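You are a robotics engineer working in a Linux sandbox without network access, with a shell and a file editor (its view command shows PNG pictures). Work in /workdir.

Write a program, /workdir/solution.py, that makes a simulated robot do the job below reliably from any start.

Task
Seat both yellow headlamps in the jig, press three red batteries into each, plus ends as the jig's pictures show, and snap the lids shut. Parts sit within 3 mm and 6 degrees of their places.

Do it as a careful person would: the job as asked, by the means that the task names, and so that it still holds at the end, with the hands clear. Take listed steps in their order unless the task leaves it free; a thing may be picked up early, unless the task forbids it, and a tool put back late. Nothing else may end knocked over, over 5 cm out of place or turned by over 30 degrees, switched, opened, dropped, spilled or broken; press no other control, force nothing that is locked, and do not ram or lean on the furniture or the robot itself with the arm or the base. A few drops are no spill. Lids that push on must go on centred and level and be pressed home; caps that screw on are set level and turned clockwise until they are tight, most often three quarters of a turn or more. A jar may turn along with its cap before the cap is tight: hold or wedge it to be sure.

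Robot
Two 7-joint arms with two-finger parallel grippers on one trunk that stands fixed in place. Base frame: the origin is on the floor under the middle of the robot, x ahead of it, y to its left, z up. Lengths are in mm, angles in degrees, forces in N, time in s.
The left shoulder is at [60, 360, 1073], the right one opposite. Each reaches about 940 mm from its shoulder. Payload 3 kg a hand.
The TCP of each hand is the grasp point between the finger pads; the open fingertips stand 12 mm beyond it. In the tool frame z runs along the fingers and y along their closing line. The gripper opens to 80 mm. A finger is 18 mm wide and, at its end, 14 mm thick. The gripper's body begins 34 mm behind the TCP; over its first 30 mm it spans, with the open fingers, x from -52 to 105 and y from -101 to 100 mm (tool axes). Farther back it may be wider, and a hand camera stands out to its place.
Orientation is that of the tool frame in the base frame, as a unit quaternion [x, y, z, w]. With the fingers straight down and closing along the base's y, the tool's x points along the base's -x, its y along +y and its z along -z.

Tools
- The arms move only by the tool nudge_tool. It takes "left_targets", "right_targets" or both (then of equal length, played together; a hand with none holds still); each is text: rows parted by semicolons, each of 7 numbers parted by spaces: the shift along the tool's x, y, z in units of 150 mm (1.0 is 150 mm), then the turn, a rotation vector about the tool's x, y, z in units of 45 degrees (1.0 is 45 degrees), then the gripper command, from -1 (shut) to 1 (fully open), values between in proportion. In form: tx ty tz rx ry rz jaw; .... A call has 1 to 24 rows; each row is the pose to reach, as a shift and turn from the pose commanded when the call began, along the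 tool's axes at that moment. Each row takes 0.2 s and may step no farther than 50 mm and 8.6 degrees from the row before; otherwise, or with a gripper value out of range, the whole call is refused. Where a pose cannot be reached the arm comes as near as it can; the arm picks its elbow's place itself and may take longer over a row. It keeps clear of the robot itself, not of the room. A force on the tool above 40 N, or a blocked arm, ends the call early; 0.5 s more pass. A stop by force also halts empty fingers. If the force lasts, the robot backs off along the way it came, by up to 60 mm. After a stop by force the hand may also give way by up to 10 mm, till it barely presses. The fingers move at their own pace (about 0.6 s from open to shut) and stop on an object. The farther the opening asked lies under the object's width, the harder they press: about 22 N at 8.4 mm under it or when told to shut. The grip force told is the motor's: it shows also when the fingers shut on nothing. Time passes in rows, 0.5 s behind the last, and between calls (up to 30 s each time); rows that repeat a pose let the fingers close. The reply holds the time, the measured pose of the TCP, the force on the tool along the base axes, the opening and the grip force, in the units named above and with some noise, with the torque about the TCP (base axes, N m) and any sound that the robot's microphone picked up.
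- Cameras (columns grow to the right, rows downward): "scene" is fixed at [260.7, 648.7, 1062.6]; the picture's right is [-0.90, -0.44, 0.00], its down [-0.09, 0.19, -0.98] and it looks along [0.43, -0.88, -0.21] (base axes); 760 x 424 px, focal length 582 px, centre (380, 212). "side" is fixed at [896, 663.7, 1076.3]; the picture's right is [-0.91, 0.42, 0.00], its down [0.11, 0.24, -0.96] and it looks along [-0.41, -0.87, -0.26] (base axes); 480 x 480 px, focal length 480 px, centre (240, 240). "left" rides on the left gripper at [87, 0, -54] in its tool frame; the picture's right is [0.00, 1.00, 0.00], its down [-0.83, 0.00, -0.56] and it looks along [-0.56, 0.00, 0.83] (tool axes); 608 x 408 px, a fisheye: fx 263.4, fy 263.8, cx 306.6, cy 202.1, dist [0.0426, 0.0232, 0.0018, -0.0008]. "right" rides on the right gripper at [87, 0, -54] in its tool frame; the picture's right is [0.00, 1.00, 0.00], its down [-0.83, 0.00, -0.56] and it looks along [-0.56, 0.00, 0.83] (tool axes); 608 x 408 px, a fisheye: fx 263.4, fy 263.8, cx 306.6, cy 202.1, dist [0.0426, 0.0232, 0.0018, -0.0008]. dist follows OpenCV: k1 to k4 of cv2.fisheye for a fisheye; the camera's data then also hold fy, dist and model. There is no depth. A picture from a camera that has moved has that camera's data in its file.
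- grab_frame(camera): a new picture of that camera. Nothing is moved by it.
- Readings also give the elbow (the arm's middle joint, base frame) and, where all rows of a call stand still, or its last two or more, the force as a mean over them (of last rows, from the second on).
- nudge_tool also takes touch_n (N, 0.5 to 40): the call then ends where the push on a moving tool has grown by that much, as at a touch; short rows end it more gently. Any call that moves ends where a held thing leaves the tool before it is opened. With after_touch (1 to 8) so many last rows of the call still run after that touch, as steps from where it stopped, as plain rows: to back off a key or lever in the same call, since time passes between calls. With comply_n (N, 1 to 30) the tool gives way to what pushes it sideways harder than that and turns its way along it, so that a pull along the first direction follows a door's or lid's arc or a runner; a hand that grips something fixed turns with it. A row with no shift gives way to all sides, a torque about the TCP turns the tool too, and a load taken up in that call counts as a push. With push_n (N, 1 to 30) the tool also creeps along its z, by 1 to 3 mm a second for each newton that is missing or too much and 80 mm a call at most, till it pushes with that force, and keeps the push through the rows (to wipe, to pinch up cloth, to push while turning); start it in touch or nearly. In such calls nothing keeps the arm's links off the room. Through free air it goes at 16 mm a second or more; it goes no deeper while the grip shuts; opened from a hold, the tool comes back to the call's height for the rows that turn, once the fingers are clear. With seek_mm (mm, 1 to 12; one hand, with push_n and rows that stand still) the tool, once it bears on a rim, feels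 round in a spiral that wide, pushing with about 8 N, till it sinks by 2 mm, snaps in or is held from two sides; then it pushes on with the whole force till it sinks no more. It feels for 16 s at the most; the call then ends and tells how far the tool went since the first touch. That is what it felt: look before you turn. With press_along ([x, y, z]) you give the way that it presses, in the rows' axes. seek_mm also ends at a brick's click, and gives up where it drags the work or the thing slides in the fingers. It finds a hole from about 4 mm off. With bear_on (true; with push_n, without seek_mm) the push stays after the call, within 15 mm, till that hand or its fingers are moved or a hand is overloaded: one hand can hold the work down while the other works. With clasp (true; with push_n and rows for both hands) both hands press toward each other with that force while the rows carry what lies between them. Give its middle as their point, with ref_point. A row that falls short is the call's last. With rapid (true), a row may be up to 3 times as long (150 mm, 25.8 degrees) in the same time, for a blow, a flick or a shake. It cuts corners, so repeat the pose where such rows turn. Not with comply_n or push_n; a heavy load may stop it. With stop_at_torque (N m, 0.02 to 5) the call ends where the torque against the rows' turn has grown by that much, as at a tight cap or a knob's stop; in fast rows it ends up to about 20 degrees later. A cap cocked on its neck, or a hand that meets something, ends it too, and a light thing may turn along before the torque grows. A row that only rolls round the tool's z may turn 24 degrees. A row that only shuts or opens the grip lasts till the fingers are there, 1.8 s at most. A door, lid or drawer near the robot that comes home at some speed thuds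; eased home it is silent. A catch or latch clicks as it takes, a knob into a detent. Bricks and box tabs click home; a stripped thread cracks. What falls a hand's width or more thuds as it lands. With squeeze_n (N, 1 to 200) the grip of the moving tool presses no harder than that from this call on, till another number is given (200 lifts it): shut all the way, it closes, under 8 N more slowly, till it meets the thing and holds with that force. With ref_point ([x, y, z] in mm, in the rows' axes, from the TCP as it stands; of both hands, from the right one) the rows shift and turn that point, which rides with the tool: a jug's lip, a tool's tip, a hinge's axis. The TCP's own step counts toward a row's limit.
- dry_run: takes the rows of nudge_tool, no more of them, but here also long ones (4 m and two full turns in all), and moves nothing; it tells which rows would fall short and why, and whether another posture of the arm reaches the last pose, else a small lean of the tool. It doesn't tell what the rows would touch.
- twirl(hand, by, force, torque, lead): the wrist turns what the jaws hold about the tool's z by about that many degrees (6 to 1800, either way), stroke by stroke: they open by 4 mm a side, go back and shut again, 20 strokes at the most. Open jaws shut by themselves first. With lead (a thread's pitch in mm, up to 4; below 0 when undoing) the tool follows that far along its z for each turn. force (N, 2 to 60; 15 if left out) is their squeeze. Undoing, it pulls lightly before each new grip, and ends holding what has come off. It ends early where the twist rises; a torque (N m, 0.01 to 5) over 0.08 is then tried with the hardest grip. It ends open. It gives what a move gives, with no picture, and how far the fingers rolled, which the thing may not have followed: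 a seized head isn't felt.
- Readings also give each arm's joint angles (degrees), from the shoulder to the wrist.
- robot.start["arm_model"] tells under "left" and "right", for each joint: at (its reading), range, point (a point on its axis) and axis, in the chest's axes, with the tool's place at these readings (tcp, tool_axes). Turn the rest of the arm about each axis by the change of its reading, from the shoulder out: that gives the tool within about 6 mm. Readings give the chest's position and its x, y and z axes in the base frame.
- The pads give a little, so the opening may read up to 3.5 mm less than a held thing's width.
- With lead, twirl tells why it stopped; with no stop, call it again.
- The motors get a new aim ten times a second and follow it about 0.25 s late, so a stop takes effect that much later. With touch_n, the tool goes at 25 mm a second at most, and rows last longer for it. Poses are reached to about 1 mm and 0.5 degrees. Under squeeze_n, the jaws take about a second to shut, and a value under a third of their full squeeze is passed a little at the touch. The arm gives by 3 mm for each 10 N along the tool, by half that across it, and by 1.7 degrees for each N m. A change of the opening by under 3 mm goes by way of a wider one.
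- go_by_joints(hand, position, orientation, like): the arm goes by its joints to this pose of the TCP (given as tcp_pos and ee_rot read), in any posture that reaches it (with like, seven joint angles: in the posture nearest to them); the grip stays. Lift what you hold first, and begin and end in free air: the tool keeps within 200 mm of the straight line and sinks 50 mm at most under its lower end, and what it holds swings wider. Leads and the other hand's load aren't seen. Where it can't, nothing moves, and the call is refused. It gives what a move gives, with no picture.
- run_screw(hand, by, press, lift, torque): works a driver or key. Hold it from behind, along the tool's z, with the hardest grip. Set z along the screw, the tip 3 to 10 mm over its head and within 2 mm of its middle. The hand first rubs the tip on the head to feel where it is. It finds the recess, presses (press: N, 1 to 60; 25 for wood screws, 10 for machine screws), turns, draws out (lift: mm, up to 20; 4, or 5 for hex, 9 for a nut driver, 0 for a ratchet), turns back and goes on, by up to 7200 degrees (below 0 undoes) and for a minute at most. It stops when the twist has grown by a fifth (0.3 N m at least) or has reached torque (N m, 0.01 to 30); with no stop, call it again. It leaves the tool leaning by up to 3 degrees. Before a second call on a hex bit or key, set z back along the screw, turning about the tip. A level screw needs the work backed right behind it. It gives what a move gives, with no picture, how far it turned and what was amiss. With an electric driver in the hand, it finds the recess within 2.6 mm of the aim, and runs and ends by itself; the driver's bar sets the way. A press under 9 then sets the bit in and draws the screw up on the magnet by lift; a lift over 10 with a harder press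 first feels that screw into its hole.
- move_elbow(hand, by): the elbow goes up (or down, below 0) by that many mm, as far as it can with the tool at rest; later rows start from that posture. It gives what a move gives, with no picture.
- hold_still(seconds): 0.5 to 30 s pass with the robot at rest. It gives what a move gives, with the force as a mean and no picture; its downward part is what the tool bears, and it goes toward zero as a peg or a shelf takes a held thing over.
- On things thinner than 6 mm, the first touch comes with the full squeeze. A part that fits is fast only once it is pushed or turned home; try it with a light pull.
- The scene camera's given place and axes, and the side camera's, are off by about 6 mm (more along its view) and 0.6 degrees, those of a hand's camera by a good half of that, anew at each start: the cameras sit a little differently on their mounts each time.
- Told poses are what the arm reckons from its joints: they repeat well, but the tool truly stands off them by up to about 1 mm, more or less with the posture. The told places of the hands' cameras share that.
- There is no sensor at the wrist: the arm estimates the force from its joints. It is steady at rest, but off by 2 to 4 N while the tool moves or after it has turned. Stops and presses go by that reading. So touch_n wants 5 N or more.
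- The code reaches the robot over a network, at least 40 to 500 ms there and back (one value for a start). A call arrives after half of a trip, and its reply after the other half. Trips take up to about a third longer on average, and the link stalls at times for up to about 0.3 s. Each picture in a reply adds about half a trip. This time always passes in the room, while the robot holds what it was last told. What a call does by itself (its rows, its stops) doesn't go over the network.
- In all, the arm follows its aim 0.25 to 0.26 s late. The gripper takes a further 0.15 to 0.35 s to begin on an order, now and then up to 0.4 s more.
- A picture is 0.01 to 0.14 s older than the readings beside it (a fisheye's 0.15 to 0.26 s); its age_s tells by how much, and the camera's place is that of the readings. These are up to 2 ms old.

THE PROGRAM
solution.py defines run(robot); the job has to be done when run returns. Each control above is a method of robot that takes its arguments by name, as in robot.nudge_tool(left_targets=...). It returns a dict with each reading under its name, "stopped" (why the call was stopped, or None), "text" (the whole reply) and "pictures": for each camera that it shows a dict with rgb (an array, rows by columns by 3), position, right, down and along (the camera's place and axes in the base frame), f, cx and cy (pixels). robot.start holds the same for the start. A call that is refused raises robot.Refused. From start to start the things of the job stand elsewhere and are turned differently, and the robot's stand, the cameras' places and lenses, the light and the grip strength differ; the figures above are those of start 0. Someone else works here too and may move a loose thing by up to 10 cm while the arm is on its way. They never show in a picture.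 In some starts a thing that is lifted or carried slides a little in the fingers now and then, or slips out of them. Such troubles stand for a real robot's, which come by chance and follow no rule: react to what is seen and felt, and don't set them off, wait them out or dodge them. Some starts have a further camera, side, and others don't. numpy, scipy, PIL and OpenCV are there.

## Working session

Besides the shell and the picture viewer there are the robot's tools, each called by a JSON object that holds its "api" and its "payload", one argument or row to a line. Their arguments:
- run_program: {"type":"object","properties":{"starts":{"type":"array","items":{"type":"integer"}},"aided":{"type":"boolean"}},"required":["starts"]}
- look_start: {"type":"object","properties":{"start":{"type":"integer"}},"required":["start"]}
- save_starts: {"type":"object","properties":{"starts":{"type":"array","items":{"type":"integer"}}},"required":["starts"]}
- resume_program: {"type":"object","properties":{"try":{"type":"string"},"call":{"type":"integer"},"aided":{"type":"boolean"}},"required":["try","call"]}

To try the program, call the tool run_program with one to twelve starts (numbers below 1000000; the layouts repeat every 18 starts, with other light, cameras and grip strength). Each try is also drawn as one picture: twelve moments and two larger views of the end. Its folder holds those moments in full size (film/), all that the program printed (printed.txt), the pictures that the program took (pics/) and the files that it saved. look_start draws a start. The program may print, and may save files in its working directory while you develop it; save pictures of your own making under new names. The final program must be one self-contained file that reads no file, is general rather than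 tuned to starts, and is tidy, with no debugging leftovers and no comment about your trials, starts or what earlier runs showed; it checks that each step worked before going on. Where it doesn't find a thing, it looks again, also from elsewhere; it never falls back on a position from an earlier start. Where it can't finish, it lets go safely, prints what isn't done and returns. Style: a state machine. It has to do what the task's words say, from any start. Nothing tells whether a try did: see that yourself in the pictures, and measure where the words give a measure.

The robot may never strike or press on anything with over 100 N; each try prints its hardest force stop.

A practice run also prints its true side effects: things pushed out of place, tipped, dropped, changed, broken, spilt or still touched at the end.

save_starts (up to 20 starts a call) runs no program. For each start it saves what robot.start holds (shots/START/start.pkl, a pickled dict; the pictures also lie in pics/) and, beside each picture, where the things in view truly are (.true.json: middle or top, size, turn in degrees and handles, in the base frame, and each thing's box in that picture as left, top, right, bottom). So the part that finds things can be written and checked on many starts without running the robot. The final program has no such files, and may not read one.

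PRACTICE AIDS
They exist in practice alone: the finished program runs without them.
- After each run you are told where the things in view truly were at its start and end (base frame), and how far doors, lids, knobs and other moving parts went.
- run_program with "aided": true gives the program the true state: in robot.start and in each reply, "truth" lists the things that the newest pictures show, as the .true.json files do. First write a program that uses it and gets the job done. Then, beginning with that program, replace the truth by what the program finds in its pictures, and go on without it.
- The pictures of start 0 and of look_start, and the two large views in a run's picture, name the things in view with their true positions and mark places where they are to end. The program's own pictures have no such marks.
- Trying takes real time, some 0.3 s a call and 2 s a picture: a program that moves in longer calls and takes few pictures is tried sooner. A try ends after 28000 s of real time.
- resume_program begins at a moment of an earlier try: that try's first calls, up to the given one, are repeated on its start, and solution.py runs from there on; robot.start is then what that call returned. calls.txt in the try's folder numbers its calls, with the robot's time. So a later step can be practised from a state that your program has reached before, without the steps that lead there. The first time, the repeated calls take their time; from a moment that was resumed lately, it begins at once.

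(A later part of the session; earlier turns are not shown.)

```bash
cd /workdir && cat src/c_planning.py | head -c 29000
```

```text
# ---------------------------------------------------------------------------- planning

DOWN = np.diag([-1.0, 1.0, -1.0])           # fingers down, camera on the robot's side
WRIST_BACK, WRIST_OFFSET, ARM_STRETCH = 207.0, 88.0, 715.0
HOVER = 32.0                                # height from which the last move is a slow one
LID_OPENING = 76.0


def attitude(yaw, lean=(0, 0, 0)):
    """Tool axes: turned about the vertical, then leant by a rotation vector."""
    return turn(lean) @ turn(yaw * Z) @ DOWN


@functools.lru_cache(maxsize=256)
def hand_boxes(opening, closing_to=None):
    return np.array(finger_boxes(opening, closing_to) + HAND_BOXES)


class Reach:
    """What one arm can reach, and the paths that its wrist allows."""

    def __init__(self, shoulder, roll_range):
        self.shoulder, self.roll_range = np.array(shoulder, float), roll_range
        self.rest = Pose(self.shoulder + (390, -math.copysign(10, shoulder[1]), -43), DOWN)
        self.watch = self.shoulder + (560, -math.copysign(170, shoulder[1]), -40)

    def split(self, tool):
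        """Lean, yaw and wrist roll of a pose; the yaw is unwrapped as the last joint sees it."""
        lean = unit(np.cross(-Z, tool.R[:, 2])) * angle_between(-Z, tool.R[:, 2])
        yaw = Pose(R=turn(-lean) @ tool.R @ DOWN).yaw()
        wrist = tool @ (0, 0, -WRIST_BACK) - self.shoulder
        bearing, middle = math.degrees(math.atan2(wrist[1], wrist[0])), np.mean(self.roll_range)
        roll = (yaw - bearing - middle + 180) % 360 - 180 + middle
        return lean, bearing + roll, roll

    def spare(self, tool):
        """How much farther the arm could stretch."""
        wrist = tool @ (0, 0, -WRIST_BACK) - self.shoulder
        along = wrist @ tool.R[:, 2]
        return ARM_STRETCH - math.hypot(norm(wrist - along * tool.R[:, 2]) - WRIST_OFFSET, along)

    def allows(self, tool):
        low, high = self.roll_range
        return self.spare(tool) > 0 and low + 12 < self.split(tool)[2] < high - 12

    def line(self, start, goal, step=45.0, turn_step=7.8):
        """Evenly spaced poses after `start` up to `goal`."""
        (lean_a, yaw_a, _), (lean_b, yaw_b, _) = self.split(start), self.split(goal)
        swing = abs(yaw_b - yaw_a) + norm(lean_b - lean_a)
        count = max(1, math.ceil(max(norm(goal.p - start.p) / step, swing / turn_step)))
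        return [Pose(start.p + k * (goal.p - start.p),
                     attitude(yaw_a + k * (yaw_b - yaw_a), lean_a + k * (lean_b - lean_a)))
                for k in np.arange(1, count + 1) / count]

    def route(self, start, goal, body, obstacles):
        """Corner poses of a free way: straight, else over the top and nearer to the robot."""
        needed = min(10.0, *(clearance(carried(end, body), obstacles) - 1 for end in (start, goal)))
        detours = itertools.product((0, 25, 60, 120), (0, 50, 110, 180))
        for rise, back in sorted(detours, key=sum):
            corners = [goal]
            if rise or back:
                height = max(start.p[2], goal.p[2]) + rise
                corners = [Pose(np.r_[end.p[0] - back, end.p[1], height], end.R) for end in (start, goal)] + [goal]
            poses = [pose for a, b in zip([start] + corners, corners) for pose in self.line(a, b, 12.0, 6.0)]
            if all(self.spare(pose) > -3 and clearance(carried(pose, body), obstacles) >= needed for pose in poses):
                return corners
        return None

    def effort(self, start, goal):
        """Roughly the seconds that a move takes."""
        return max(norm(goal.p - start.p) / 225, abs(self.split(goal)[1] - self.split(start)[1]) / 39)


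def viewpoint(target, distance, R, bearing=25.0):
    """The tool pose whose camera sees a target this far off, `bearing` from the fingers' direction."""
    sight = np.array([-math.sin(math.radians(bearing)), 0, math.cos(math.radians(bearing))])
    return Pose(target - R @ (CAMERA_MOUNT.p + distance * sight), R)


@dataclass(eq=False)
class Thing:
    """A loose lamp or battery."""
    kind: str
    pose: Pose
    seen_from: float = math.inf             # distance of the camera that measured it
    setbacks: int = 0

    def boxes(self, pose=None):
        return carried(pose or self.pose, lamp_boxes() if self.kind == "lamp" else battery_boxes())

    def rest_height(self):
        return LAMP_HEIGHT if self.kind == "lamp" else BATTERY_RADIUS

    def middle(self):
        return self.pose @ (HINGE_X * X * (self.kind == "lamp"))

    def mismatch(self, other):
        """Under 1 where two sightings may be of the same thing."""
        apart = norm((self.middle() - other.middle())[:2])
        if self.kind == "lamp":
            return apart / 45
        return apart / (24 if abs(self.pose.R[:, 0] @ other.pose.R[:, 0]) > 0.9 else 14)

    def outline(self):
        return OPEN_LAMP if self.kind == "lamp" else BATTERY


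@dataclass
class Grip:
    """A way of holding a thing: the tool in the thing's frame before and after the jaws square it up."""
    style: str
    tool: Pose
    held: Pose
    opening: float
    width: float
    cost: float


def dip(tool):
    """How far the fingertips' lowest corner lies under the origin of the tool's parent frame."""
    return -min((tool @ (x, 0, FINGER_END))[2] for x in (-9, 9))


def sunk(tool, depth):
    """The tool, moved up or down to where its dip is this deep."""
    return tool.shifted((dip(tool) - depth) * Z)


def both_ways(*values):
    return [0] + [sign * value for value in values for sign in (1, -1)]


def overlook(tool):
    """How steeply the hand camera looks down on the origin of the tool's parent frame."""
    return 90 - angle_between(tool @ CAMERA_MOUNT.p, Z)


def lamp_grips():
    """Across the two ends, clear of the button, leaning toward or away from the lid."""
    grips = []
    for yaw, lean, depth, opening in itertools.product((0, 180), both_ways(10, 18, 25, 32), (12.5, 10, 8.5), (80, 75)):
        tool = Pose(R=attitude(yaw, lean * Y))
        tool = sunk(tool.shifted(-(tool @ (0, 0, 7)) * X), depth + abs(lean) / 32)
        cost = abs(lean) / 8 + (12.5 - depth) + (80 - opening) / 3 + max(0.0, 25 - overlook(tool)) / 3
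        grips.append(Grip("lamp", tool, tool, opening, LAMP_LENGTH, cost))
    return grips


def end_grips():
    """By the ends, which centres a battery for its slot; any lean about its axis will do."""
    grips = []
    for yaw, lean, across, opening in itertools.product((90, -90), both_ways(10, 18, 25, 31, 35, 40),
                                                        both_ways(3, 5.5, 6.7), (57, 52)):
        R = attitude(yaw, lean * X)
        for depth in (8.5, 9.5):
            tool = Pose(-R @ (across, 0, depth), R)
            if dip(tool) < 4.5:
                cost = abs(lean) / 8 + abs(across) / 4 + depth - 8.5 + (57 - opening) / 4
                grips.append(Grip("ends", tool, tool, opening, BATTERY_LENGTH, cost))
                break
    return grips


def side_grips():
    """By the sides, to fetch a battery whose ends are hemmed in; taken askew, it swings into line."""
    grips = []
    for yaw, lean, along, skew, spare in itertools.product((0, 180), both_ways(15, 25, 35), both_ways(7, 13),
                                                           both_ways(20, 38), (14, 8, 4.5)):
        R = attitude(yaw, lean * Y)
        held = sunk(Pose(-(R @ (0, 0, FINGER_END)) * X, R), 3.7 + abs(lean) / 60)
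        slant = math.radians(skew)
        opening = 2 * BATTERY_RADIUS / math.cos(slant) + 18 * abs(math.tan(slant)) + spare
        cost = abs(lean) / 8 + abs(along) / 4 + abs(skew) / 8 + (14 - spare) / 3
        if not (skew and abs(along) > 7):
            tool = level(along * X, skew) @ held
            grips.append(Grip("sides", tool, held.shifted(along * X), opening, 2 * BATTERY_RADIUS, cost))
    return grips


def nip_grips():
    """By the sides of one end with the very fingertips, for a battery that sticks up out of a wrong slot."""
    grips = []
    for yaw, end, lean, depth in itertools.product((0, 180), (1, -1), (12, 6, 18, 28, -8), (2.6, 1.8, 1.0)):
        R = attitude(yaw, -end * lean * Y)
        tool = sunk(Pose((15 * end - (R @ (0, 0, FINGER_END))[0]) * X, R), depth)
        grips.append(Grip("sides", tool, tool, 17.0, 2 * BATTERY_RADIUS, 24 - 2 * depth + abs(lean - 12) / 8))
    return grips


GRIPS = {"lamp": sorted(lamp_grips(), key=lambda grip: grip.cost),
         "battery": sorted(end_grips() + side_grips() + nip_grips(), key=lambda grip: grip.cost)}


def slot_pose(lamp, slot, plus):
    """The pose of a battery seated in a slot with its plus end toward this sign of the lamp's y."""
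    return lamp @ level(((slot - 1) * SLOT_PITCH, 0, -SLOT_DEPTH), 90 * plus)


def release_pose(grip, target, lean, in_slot):
    """Where the tool lets go over a target.  A battery held by its ends may be rolled to any lean;
    over a slot it is dropped from where the fingertips just clear the rim."""
    if grip.style != "ends":
        return target @ grip.held
    present = math.degrees(math.atan2(grip.held.R[1, 2], -grip.held.R[2, 2]))
    tool = Pose(R=turn((lean - present) * X)) @ grip.held
    return target @ (sunk(tool, -SLOT_DEPTH - 0.7).shifted(-0.5 * X) if in_slot else tool)


def lamp_tows():
    """Shifts of a lamp under the shut fingertips, each with the (tool, stroke) pairs that bring it about."""
    tools = [Pose(R=attitude(yaw) @ turn(lean * Y)) for lean in both_ways(15) for yaw in range(0, 360, 45)]
    tools = [sunk(tool.shifted(5 * X - tool @ (0, 0, FINGER_END)), 0) for tool in tools]
    shifts = [turn(heading * Z) @ (length * X) for length in (20, 35, 50) for heading in range(0, 360, 45)]
    return [(shift, [(tool, shift) for tool in tools]) for shift in shifts]


def battery_tows():
    """The same for a battery: it slides along its axis, and sideways it rolls half as far as the fingertips go."""
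    options = []
    for shift in (sign * shift for shift in (7 * Y, 15 * X, 30 * X, 45 * X, 70 * X) for sign in (1, -1)):
        ways = []
        for lean, across, yaw in itertools.product(both_ways(12, 22, 30, 36), (0, 1, -1), (90, -90, 0, 180)):
            R, face = (attitude(yaw, lean * X), turn(lean * X) @ Y) if yaw % 180 else (attitude(yaw, lean * Y), Y)
            play = (6 if yaw % 180 else 11) - abs(shift[1]) / 2
            tool = Pose(face * (across * play - shift[1] / 2) - FINGER_END * R[:, 2], R)
            tool = tool.shifted(-BATTERY_RADIUS * R[:, 2]) if yaw % 180 else sunk(tool, -BATTERY_RADIUS)
            ways.append((tool, shift + shift[1] * face))
        options.append((shift, ways))
    return options


TOWS = {"lamp": lamp_tows(), "battery": battery_tows()}


def lid_grip(lamp, angle, yaw, lean, radius, depth):
    """The tool pose that pinches a lid across its two ends, `radius` from the hinge and `depth` beyond the TCP."""
    return lamp @ Pose(lid_frame(angle) @ (radius, 0, -3), attitude(yaw, -lean * Y)) @ Pose(-depth * Z)


@dataclass
class Transfer:
    """One pick and place; `place` is (pocket,), (pocket, slot), or () for a spot on the bench."""
    hand: str
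    thing: Thing
    grip: Grip
    target: Pose
    place: tuple
    lean: float
    cost: float

    def end(self):
        return release_pose(self.grip, self.target, self.lean, len(self.place) == 2)

    def start(self):
        return self.thing.pose @ self.grip.tool

    def drop(self):
        """How far the thing still has to fall when it is let go."""
        return (self.end() @ self.grip.held.inverse()).p[2] - self.target.p[2]

    def up(self):
        return self.thing.pose.R[:, 2]

    def opening(self):
        return self.grip.opening

    def body(self):
        return hand_boxes(self.grip.opening, self.grip.width)


@dataclass
class Tow:
    """A stroke that draws a thing out of a tight corner; `tool` is in the thing's frame."""
    hand: str
    thing: Thing
    tool: Pose
    stroke: np.ndarray
    target: Pose

    def start(self):
        return self.thing.pose @ self.tool

    def up(self):
        return Z

    def opening(self):
        return 0.0

    def body(self):
        return hand_boxes(0)


def easy(pick):
    """Whether a pick is a firm grip with room to spare."""
    cost, _, grip = pick
    return cost - grip.cost < 8 and grip.cost < 18


class Planner:
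    """Chooses arms, grips and spots among the obstacles as last seen."""

    def __init__(self, reaches, bench, obstacles, room):
        self.reaches, self.bench = reaches, bench
        self.tight, self.roomy = obstacles + margin(0.7), obstacles + margin(room)

    def approach_cost(self, hand, tool, up, body):
        """The cost of a straight approach along `up`, or None where it is blocked or out of reach."""
        reach = self.reaches[hand]
        if not reach.allows(tool) or not reach.allows(tool.shifted(HOVER * up)):
            return None
        swept = np.vstack([carried(tool.shifted(rise * up), body) for rise in (0, 10, HOVER)])
        if clearance(swept, self.tight, 1) < 0.2:
            return None
        return 3 * max(0.0, 1 - reach.spare(tool) / 15) + 8 * (clearance(swept, self.roomy, 1) < 0.2)

    def confirms(self, step):
        """Whether the approach of a planned step is still free."""
        return self.approach_cost(step.hand, step.start(), step.up(), step.body()) is not None

    def shove(self, thing, grip):
        """How far a thing that is taken askew would push a neighbour aside as it swings into line."""
        squared = thing.pose @ grip.tool @ grip.held.inverse()
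        before, after = (clearance(thing.boxes(pose.shifted(2 * Z)), self.tight, 0) for pose in (thing.pose, squared))
        return max(0.0, before - after)

    def picks(self, thing, hands, styles=("lamp", "ends", "sides"), most=math.inf):
        """Feasible (cost, hand, grip) for a thing, the cheapest first."""
        options = []
        for hand in hands:
            roomy = 0
            for grip in (grip for grip in GRIPS[thing.kind] if grip.style in styles):
                body = hand_boxes(grip.opening, grip.width)
                extra = self.approach_cost(hand, thing.pose @ grip.tool, thing.pose.R[:, 2], body)
                if extra is not None:
                    extra += 3 * self.shove(thing, grip) if grip.style == "sides" else 0
                    options.append((grip.cost + extra, hand, grip))
                    roomy += extra < 8
                    if roomy >= most:
                        break
        return sorted(options, key=lambda option: option[0])

    def direct(self, thing, picks, target, place):
        """The cheapest transfer straight to a target, or None."""
        best = None
        for cost, hand, grip in picks:
            if best and cost > best.cost:
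                break
            if grip.style == "sides" and place:
                continue
            for lean in both_ways(8, 14, 20, 25) if grip.style == "ends" else [0]:
                transfer = Transfer(hand, thing, grip, target, place, lean, cost + abs(lean) / 5)
                extra = self.approach_cost(hand, transfer.end(), Z, hand_boxes(grip.width + 8, grip.width))
                if extra is not None:
                    transfer.cost += extra + max(0.0, transfer.drop() - 10) / 2
                    best = transfer if best is None or transfer.cost < best.cost else best
                    break
        return best

    def spots(self, thing, keep_free):
        """Level, roomy places on the bench, near the thing and the jig first."""
        bench, taken = self.bench, np.vstack([self.roomy, keep_free])
        half_x, half_y = (24, 54) if thing.kind == "lamp" else (43, 16)
        room = [box((-half_x, half_x), (-half_y, half_y), (3 - thing.rest_height(), 20))]
        points = [(x, bench.table @ (x, y, 0)) for x in range(-145, 61, 15) for y in range(-330, 331, 20)]
        for x, point in sorted(points, key=lambda at: norm(at[1] - thing.pose.p) + 1.5 * norm(at[1] - bench.jig.p)):
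            if thing.kind == "battery" and bench.under_lids(point, 10):
                continue
            floor = bench.floor(point)
            for yaw in (0,) if x < -100 or thing.kind == "lamp" else (90, 0):
                pose = level(np.r_[point[:2], floor + thing.rest_height()], bench.table.yaw() + yaw)
                corners = [pose @ (i * 26, j * min(half_y, 36), 0) for i in (-1, 1) for j in (-1, 1)]
                flat = all(bench.floor(corner) == floor for corner in corners)
                needed = np.vstack([carried(pose, room), thing.boxes(pose.shifted(2 * Z))])
                if flat and floor < bench.jig.p[2] and clearance(needed, taken, 1) > 0.2:
                    yield pose
                    if thing.kind == "battery":
                        yield pose @ level((0, 0, 0), 180)

    def staged(self, thing, picks, targets, keep_free):
        """A transfer to a spot from which some arm can take the thing on to one of the targets, or None."""
        best = None
        for rank, spot in enumerate(itertools.islice(self.spots(thing, keep_free), 150)):
            transfer, there = self.direct(thing, picks, spot, ()), Thing(thing.kind, spot)
            again = self.picks(there, self.reaches, ("lamp", "ends"), 12) if transfer else []
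            onward = [step.cost for step in (self.direct(there, again, *target) for target in targets) if step]
            if onward:
                transfer.cost += min(onward) + rank / 4
                best = transfer if best is None or transfer.cost < best.cost else best
            if best and best.cost < picks[0][0] + 5 + rank / 2:
                break
        return best

    def strokes(self, thing):
        """For each shift that leaves a thing on the same surface, a tow that brings it about."""
        bench, flat = self.bench, turn(thing.pose.yaw() * Z)
        for shift, ways in TOWS[thing.kind]:
            target = thing.pose.shifted(flat @ shift)
            swept = np.vstack([thing.boxes(thing.pose.shifted(k * flat @ shift + 2 * Z)) for k in (0.5, 1)])
            if (bench.floor(target.p) != bench.floor(thing.pose.p) or (bench.table.inverse() @ target.p)[0] < -150
                    or clearance(swept, self.tight, 1) < -0.5):
                continue
            best, least = None, math.inf
            for (tool, stroke), hand in itertools.product(ways, self.reaches):
                tow, cost = Tow(hand, thing, tool, flat @ stroke, target), 0
                for k in (0, 1, 0.5):
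                    extra = self.approach_cost(hand, tow.start().shifted(k * tow.stroke), Z, tow.body())
                    cost += math.inf if extra is None else extra
                    if cost >= least:
                        break
                else:
                    best, least = tow, cost
                if least < 8:
                    break
            if best:
                yield best

    def tow(self, thing, most=3):
        """The first stroke of the shortest series after which the thing can be gripped with room to spare, or None."""
        queue, visited = [(None, thing, 1)], [thing.pose.p]
        for first, stage, count in queue:
            for tow in self.strokes(stage):
                if len(visited) < 40 and min(norm(tow.target.p - point) for point in visited) > 3:
                    visited.append(tow.target.p)
                    after = Thing(thing.kind, tow.target)
                    if any(map(easy, self.picks(after, self.reaches, most=1))):
                        return first or tow
                    queue += [(first or tow, after, count + 1)] * (count < most)
        return None

    def press(self, hand, start, lamp, point, height):
        """The pose in which the shut fingertips' low edge, lying along a lamp, bears on a point of it."""
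        options = []
        for yaw, lean in itertools.product((0, 180), (12, 20, 28, 36)):
            R = attitude(yaw, -lean * Y)
            low_edge = min((R @ (x, 0, FINGER_END) for x in (-9, 9)), key=lambda corner: corner[2])
            tool = lamp @ Pose(point - low_edge, R)
            cost = self.approach_cost(hand, tool.shifted(height * Z), Z, hand_boxes(0))
            if cost is not None and self.reaches[hand].allows(tool):
                options.append((cost + lean / 8 + self.reaches[hand].effort(start, tool), tool))
        return min(options, key=lambda option: option[0], default=(math.inf, None))

    def lid_stroke(self, hand, yaw, lamp, angle, last):
        """The longest arc over which the hand can turn with a pinched lid: a pose for every 4 degrees."""
        best, body = [], hand_boxes(LID_OPENING, LAMP_LENGTH)
        for pinch, lean in itertools.product(((28, 0), (22, 5), (17, 6)), range(0, 48, 4)):
            arc = []
            for step in np.arange(0, min(41, angle - last + 4), 4):
                tool = lid_grip(lamp, angle - step, yaw, lean + step, *pinch)
                if not self.reaches[hand].allows(tool) or clearance(carried(tool, body), self.tight, 1) < 0.2:
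                    break
                arc.append(tool)
            best = arc if len(arc) > len(best) + 2 * (pinch[1] > 0 and len(best) > 3) else best
        return best

    def in_sight(self, eye, target):
        """Whether nothing stands between a camera and a point."""
        line = box((14, norm(eye - target)), (-1, 1), (-1, 1), Pose(target, upright(eye - target + 1e-3 * X)))
        return clearance([line], self.tight, 1) > 0

    def lookouts(self, hand, start, target, distance, body, sight=-Z):
        """Poses from which a hand's camera sees a target roughly along a line of sight, handy ones first."""
        reach, options = self.reaches[hand], []
        outward = unit((target - reach.shoulder) * (1, 1, 0))
        yaws = reach.split(start)[1] + np.arange(0, 360, 30)
        for yaw, lean, bearing in itertools.product(yaws, (0, 12, 24, 36), (12, 24, 36)):
            tool = viewpoint(target, distance, attitude(yaw, lean * np.cross(outward, Z)), bearing)
            if reach.allows(tool):
                astray = angle_between(target - tool @ CAMERA_MOUNT.p, sight)
                options.append((reach.effort(start, tool) + (max(0.0, astray - 8) / 10) ** 2 + lean / 24, tool))
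        options.sort(key=lambda option: option[0])
        return (tool for _, tool in options
                if clearance(carried(tool, body), self.roomy) > 12 and self.in_sight(tool @ CAMERA_MOUNT.p, target))
```

```bash
cd /workdir && cat src/a_geometry.py src/d_arm.py; cat hook.py ed.py build.py
```

```text
"""Seat two headlamps in the jig, press three batteries into each and snap the lids shut.

Lengths are in mm, angles in degrees.  The file has five parts: geometry, vision (edge models
fitted to the hand cameras' pictures), planning (grasps and paths checked against boxes), the
arm driver, and the state machine that does the job.

Frames of the things, all with z up:
  jig      origin on its top face, x from its pictures toward its pockets
  lamp     origin in the middle of its top rim, x toward the hinge
  battery  origin in its middle, x toward the plus end
  leaflet  origin in the middle of its lower edge, x away from the reader
"""
import contextlib
import enum
import functools
import itertools
import math
from dataclasses import dataclass, field, replace

import cv2
import numpy as np
from numpy.lib.stride_tricks import sliding_window_view
from scipy.optimize import least_squares
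from scipy.spatial.transform import Rotation

# ---------------------------------------------------------------------------- geometry

X, Y, Z = np.eye(3)

JIG_HEIGHT, BOARD_HEIGHT = 27.0, 11.0       # top faces over the table
POCKET_X, POCKET_Y = 16.7, 50.0
PICTURE_X, PICTURE_Z = -32.0, 0.4           # the labels with the battery pictures
PICTURE_PITCH = 11.32
LAMP_HEIGHT, LAMP_LENGTH, HINGE_X, LID_HEIGHT = 21.0, 66.0, 20.7, 8.4
SLOT_PITCH, SLOT_DEPTH = 11.8, 6.0          # depth of a seated battery's axis under the rim
BATTERY_LENGTH, BATTERY_RADIUS = 44.5, 5.25
LEAFLET_WIDTH, LEAFLET_LENGTH, LEAFLET_LEAN = 420.0, 297.0, 30.0
LEAFLET_EDGE = 4.0                          # height of its face's lower edge over the table
FINGER_END = 12.0                           # fingertips beyond the TCP


def turn(rotation_vector):
    """Rotation matrices of one or many rotation vectors."""
    return Rotation.from_rotvec(rotation_vector, degrees=True).as_matrix()


def turn_vector(matrix):
    return Rotation.from_matrix(matrix).as_rotvec(degrees=True)


def norm(vector):
    return float(np.linalg.norm(vector))


def unit(vectors):
    return vectors / (np.linalg.norm(vectors, axis=-1, keepdims=True) + 1e-12)


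def angle_between(a, b):
    return math.degrees(math.atan2(norm(np.cross(a, b)), np.dot(a, b)))


def upright(x_axis):
    """The axes with this x and a level y."""
    y_axis = unit(np.cross(Z, x_axis))
    return np.stack([unit(x_axis), y_axis, np.cross(unit(x_axis), y_axis)], axis=1)


class Pose:
    """A place p and axes R; `pose @ other` chains poses or carries points out of the frame."""

    def __init__(self, p=(0, 0, 0), R=np.eye(3)):
        self.p, self.R = np.array(p, float), R

    def __matmul__(self, other):
        if isinstance(other, Pose):
            return Pose(self @ other.p, self.R @ other.R)
        return np.asarray(other, float) @ self.R.T + self.p

    def inverse(self):
        return Pose(-self.R.T @ self.p, self.R.T)

    def shifted(self, shift):
        return Pose(self.p + shift, self.R)

    def yaw(self):
        return math.degrees(math.atan2(self.R[1, 0], self.R[0, 0]))


def level(p, yaw=0.0):
    return Pose(p, turn(yaw * Z))


def lid_frame(angle):
    """The lid in the lamp's frame, 0 shut to 180 open: x from the hinge outward, z off its inner face."""
    return Pose((HINGE_X, 0, 0), turn((angle - 180) * Y))


def box(x, y, z, frame=Pose()):
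    """A box from its spans in a frame, as a row: middle, half sizes, axes."""
    spans = np.sort(np.array([x, y, z], float))
    return np.r_[frame @ spans.mean(1), np.ptp(spans, axis=1) / 2, frame.R.ravel()]


def carried(pose, boxes):
    boxes = np.array(boxes, float)
    boxes[:, :3] = pose @ boxes[:, :3]
    boxes[:, 6:] = (pose.R @ boxes[:, 6:].reshape(-1, 3, 3)).reshape(-1, 9)
    return boxes


def margin(width):
    """Added to boxes, it widens them sideways."""
    return np.r_[0, 0, 0, width, width, np.zeros(10)]


def box_points(row):
    """Corners and the middles of the edges and faces of a box."""
    steps = np.array(list(itertools.product((-1, 0, 1), repeat=3)))
    return row[:3] + (steps * row[3:6]) @ row[6:].reshape(3, 3).T


def clearance(first, second, enough=15.0):
    """Least gap between two sets of boxes (separating axes), counted up to `enough`."""
    first, second = np.asarray(first), np.asarray(second)
    offsets = first[:, None, :3] - second[None, :, :3]
    outside = np.abs(np.einsum("mnk,nkj->mnj", offsets, second[:, 6:].reshape(-1, 3, 3))) - second[:, 3:6]
    i, j = np.nonzero(outside.max(2) - np.linalg.norm(first[:, 3:6], axis=1)[:, None] < enough)
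    if not len(i):
        return enough
    a, b = (rows[:, 6:].reshape(-1, 3, 3).transpose(0, 2, 1) for rows in (first[i], second[j]))
    crossed = np.cross(a[:, :, None], b[:, None]).reshape(-1, 9, 3)
    axes = unit(np.concatenate([a, b, crossed + 1e-6 * a[:, :1]], axis=1))
    gaps = (np.abs(axes @ offsets[i, j][:, :, None])
            - np.abs(axes @ a.transpose(0, 2, 1)) @ first[i, 3:6, None]
            - np.abs(axes @ b.transpose(0, 2, 1)) @ second[j, 3:6, None])
    return min(enough, float(gaps.max(1).min()))


def finger_boxes(opening, closing_to=None):
    """The fingers in the tool frame, with the room that they sweep while closing."""
    outer, inner = opening / 2, (opening if closing_to is None else closing_to) / 2
    return [box((-width, width), (side * (inner + near), side * (outer + far)), z)
            for side in (-1, 1)
            for width, near, far, z in ((9, 0, 14.3, (-6, FINGER_END)), (10, 8, 21, (-14, -6)),
                                        (10.5, 11, 26.5, (-34, -14)))]


HAND_BOXES = [box((-22, 22), (-103, 103), (-64, -34)),      # body
              box((-33, 33), (-105, 103), (-125, -64)),
              box((-53, -22), (-18, 18), (-82, -44)),       # box on its back
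              box((74, 111), (-15, 15), (-85, -48)),        # camera
              box((22, 80), (-8, 8), (-102, -64)),
              box((-46, 46), (-46, 92), (-158, -108)),      # wrist
              box((-46, 46), (-46, 46), (-290, -158))]


def lamp_boxes(lid_angle=180.0):
    lid = lid_frame(lid_angle)
    return [box((-21.5, 21), (-33, 33), (-LAMP_HEIGHT, 0)), box((-25, -21), (-10, 10), (-18, -6)),
            box((0, 41), (-33, 33), (-8.5, 0), lid), box((39, 44), (-6, 6), (-4, 9.5), lid)]


def battery_boxes():
    """Two crossed boxes that stand in for the round section."""
    length = (-BATTERY_LENGTH / 2, BATTERY_LENGTH / 2)
    return [box(length, (-5.25, 5.25), (-2.6, 2.6)), box(length, (-2.6, 2.6), (-5.25, 5.25))]


def leaflet_sheet(leaflet):
    """The leaflet's face: z runs up the sheet, x into it."""
    return leaflet @ Pose(R=turn(LEAFLET_LEAN * Y))


# ---------------------------------------------------------------------------- arms

REST_JOINTS = [0, -25, 0, 145, 0, 60, 0]


class Setback(Exception):
    """A step did not come out as intended."""


class Stall(Setback):
    """An arm did not get through a move."""


class Blocked(Setback):
    """No free way leads to a pose."""


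class Arm:
    """One arm with its gripper and hand camera.  Every move starts from the measured pose."""

    def __init__(self, robot, name):
        self.robot, self.name = robot, name
        model = robot.start["arm_model"][name]
        chest = Pose(robot.start["chest position"], np.array(robot.start["chest axes"], float).T)
        roll_sense = -np.sign(np.dot(model["axis"][6], model["tool_axes"][2]))
        self.reach = Reach(chest @ model["point"][0], np.sort(roll_sense * np.array(model["range"][6])))
        self.read(robot.start)
        self.jaw = self.width
        self.mount_error = np.zeros(3)
        self.load = []                      # boxes of the held thing, in the tool frame

    def read(self, reply):
        self.reply = reply
        self.tool = Pose(reply[f"{self.name}_tcp_pos"], Rotation.from_quat(reply[f"{self.name}_ee_rot"]).as_matrix())
        self.width = reply[f"{self.name}_gripper_width"]
        self.force = np.array(reply[f"{self.name}_ft_force"], float)

    def play(self, poses, jaw=None, **options):
        """Run through poses, one row each; tells why the robot stopped, or None."""
        self.jaw = self.jaw if jaw is None else jaw
        while poses:
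            here, rows = self.tool.inverse(), []
            for pose in poses[:21]:
                step = here @ pose
                row = np.r_[step.p / 150, turn_vector(step.R) / 45, np.clip(self.jaw / 40 - 1, -1, 1)]
                rows.append(" ".join(f"{value:.5f}" for value in row))
            goal, poses = poses[len(rows) - 1], poses[len(rows):]
            self.read(self.robot.nudge_tool(**{f"{self.name}_targets": "; ".join(rows)}, **options))
            if self.reply["stopped"]:
                return self.reply["stopped"]
            short = norm(goal.p - self.tool.p) > 3 or norm(turn_vector(goal.R.T @ self.tool.R)) > 2
            if short and "out of reach" in self.reply["text"]:
                raise Stall(f"the {self.name} arm fell short of its goal")
        return None

    def move(self, corners, jaw=None, step=45.0):
        """Go through free air by way of some corner poses, with a short rest at each."""
        poses = []
        for start, goal in zip([self.tool] + corners, corners):
            poses += self.reach.line(start, goal, step) + [goal]
        stopped = self.play(poses + corners[-1:], jaw)
        if stopped:
            raise Stall(f"the {self.name} arm was stopped on its way")

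    def feel(self, goal, force=7.0, step=4.0):
        """Go slowly to a pose; tells whether a touch ended the move."""
        return bool(self.play(self.reach.line(self.tool, goal, step), touch_n=force))

    def fold(self):
        """Go to the rest pose by the joints, which brings the elbow back over the shoulder."""
        rest = self.reach.rest
        self.read(self.robot.go_by_joints(hand=self.name, position=rest.p.tolist(), like=REST_JOINTS,
                                          orientation=Rotation.from_matrix(rest.R).as_quat().tolist()))
        if self.reply["stopped"]:
            raise Stall(f"the {self.name} arm was stopped on its way to rest")

    def set_jaw(self, opening, **options):
        self.play([self.tool] * 3, opening, **options)

    def rise(self, height, direction=Z, step=12.0):
        self.move([self.tool.shifted(height * direction)], step=step)

    def body(self, opening=None):
        """Boxes of the hand and its load, for the jaws as they are and as they will be."""
        widths = (self.width, self.width if opening is None else opening)
        return np.vstack([hand_boxes(max(widths), min(widths)), *self.load])

    def picture(self):
        return self.robot.grab_frame(camera=self.name)["pictures"][self.name]

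    def view(self, picture=None):
        return View(picture or self.picture(), self.tool.p, self.mount_error, finger_boxes(self.width))

    def holds(self, width):
        """Whether the jaws have stopped on something this wide; the pads give a little."""
        return width - 3.5 < self.width < width + 1.5

    def calibrate(self, picture):
        """Find the camera's true place from a picture of the open fingers; tells whether that worked."""
        error, support = measure_mount(picture, self.tool.p, self.width)
        if support > 0.6:
            self.mount_error = error
        return support > 0.6


# ---- dev hook
import sys; sys.path.insert(0,'/workdir')
import devhook
devhook.install(globals())
class F:
    def __init__(s,n): s.p='/workdir/src/'+{'a':'a_geometry','b':'b_vision','c':'c_planning','d':'d_arm','e':'e_job'}[n]+'.py'; s.s=open(s.p).read()
    def __enter__(s): return s
    def __exit__(s,t,*a):
        if t is None: open(s.p,'w').write(s.s)
    def sub(s,a,b,n=1):
        assert a in s.s,a
        s.s=s.s.replace(a,b,n)
    def between(s,a,b,new):
        i=s.s.index(a); j=s.s.index(b,i); s.s=s.s[:i]+new+s.s[j:]
import sys,glob
parts=''.join(open(f).read() for f in sorted(glob.glob('/workdir/src/[a-e]_*.py')))
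open('/workdir/sol.py','w').write(parts)
if len(sys.argv)>1:
    open('/workdir/solution.py','w').write(parts+(open(sys.argv[1]).read() if sys.argv[1]!='final' else ''))
```

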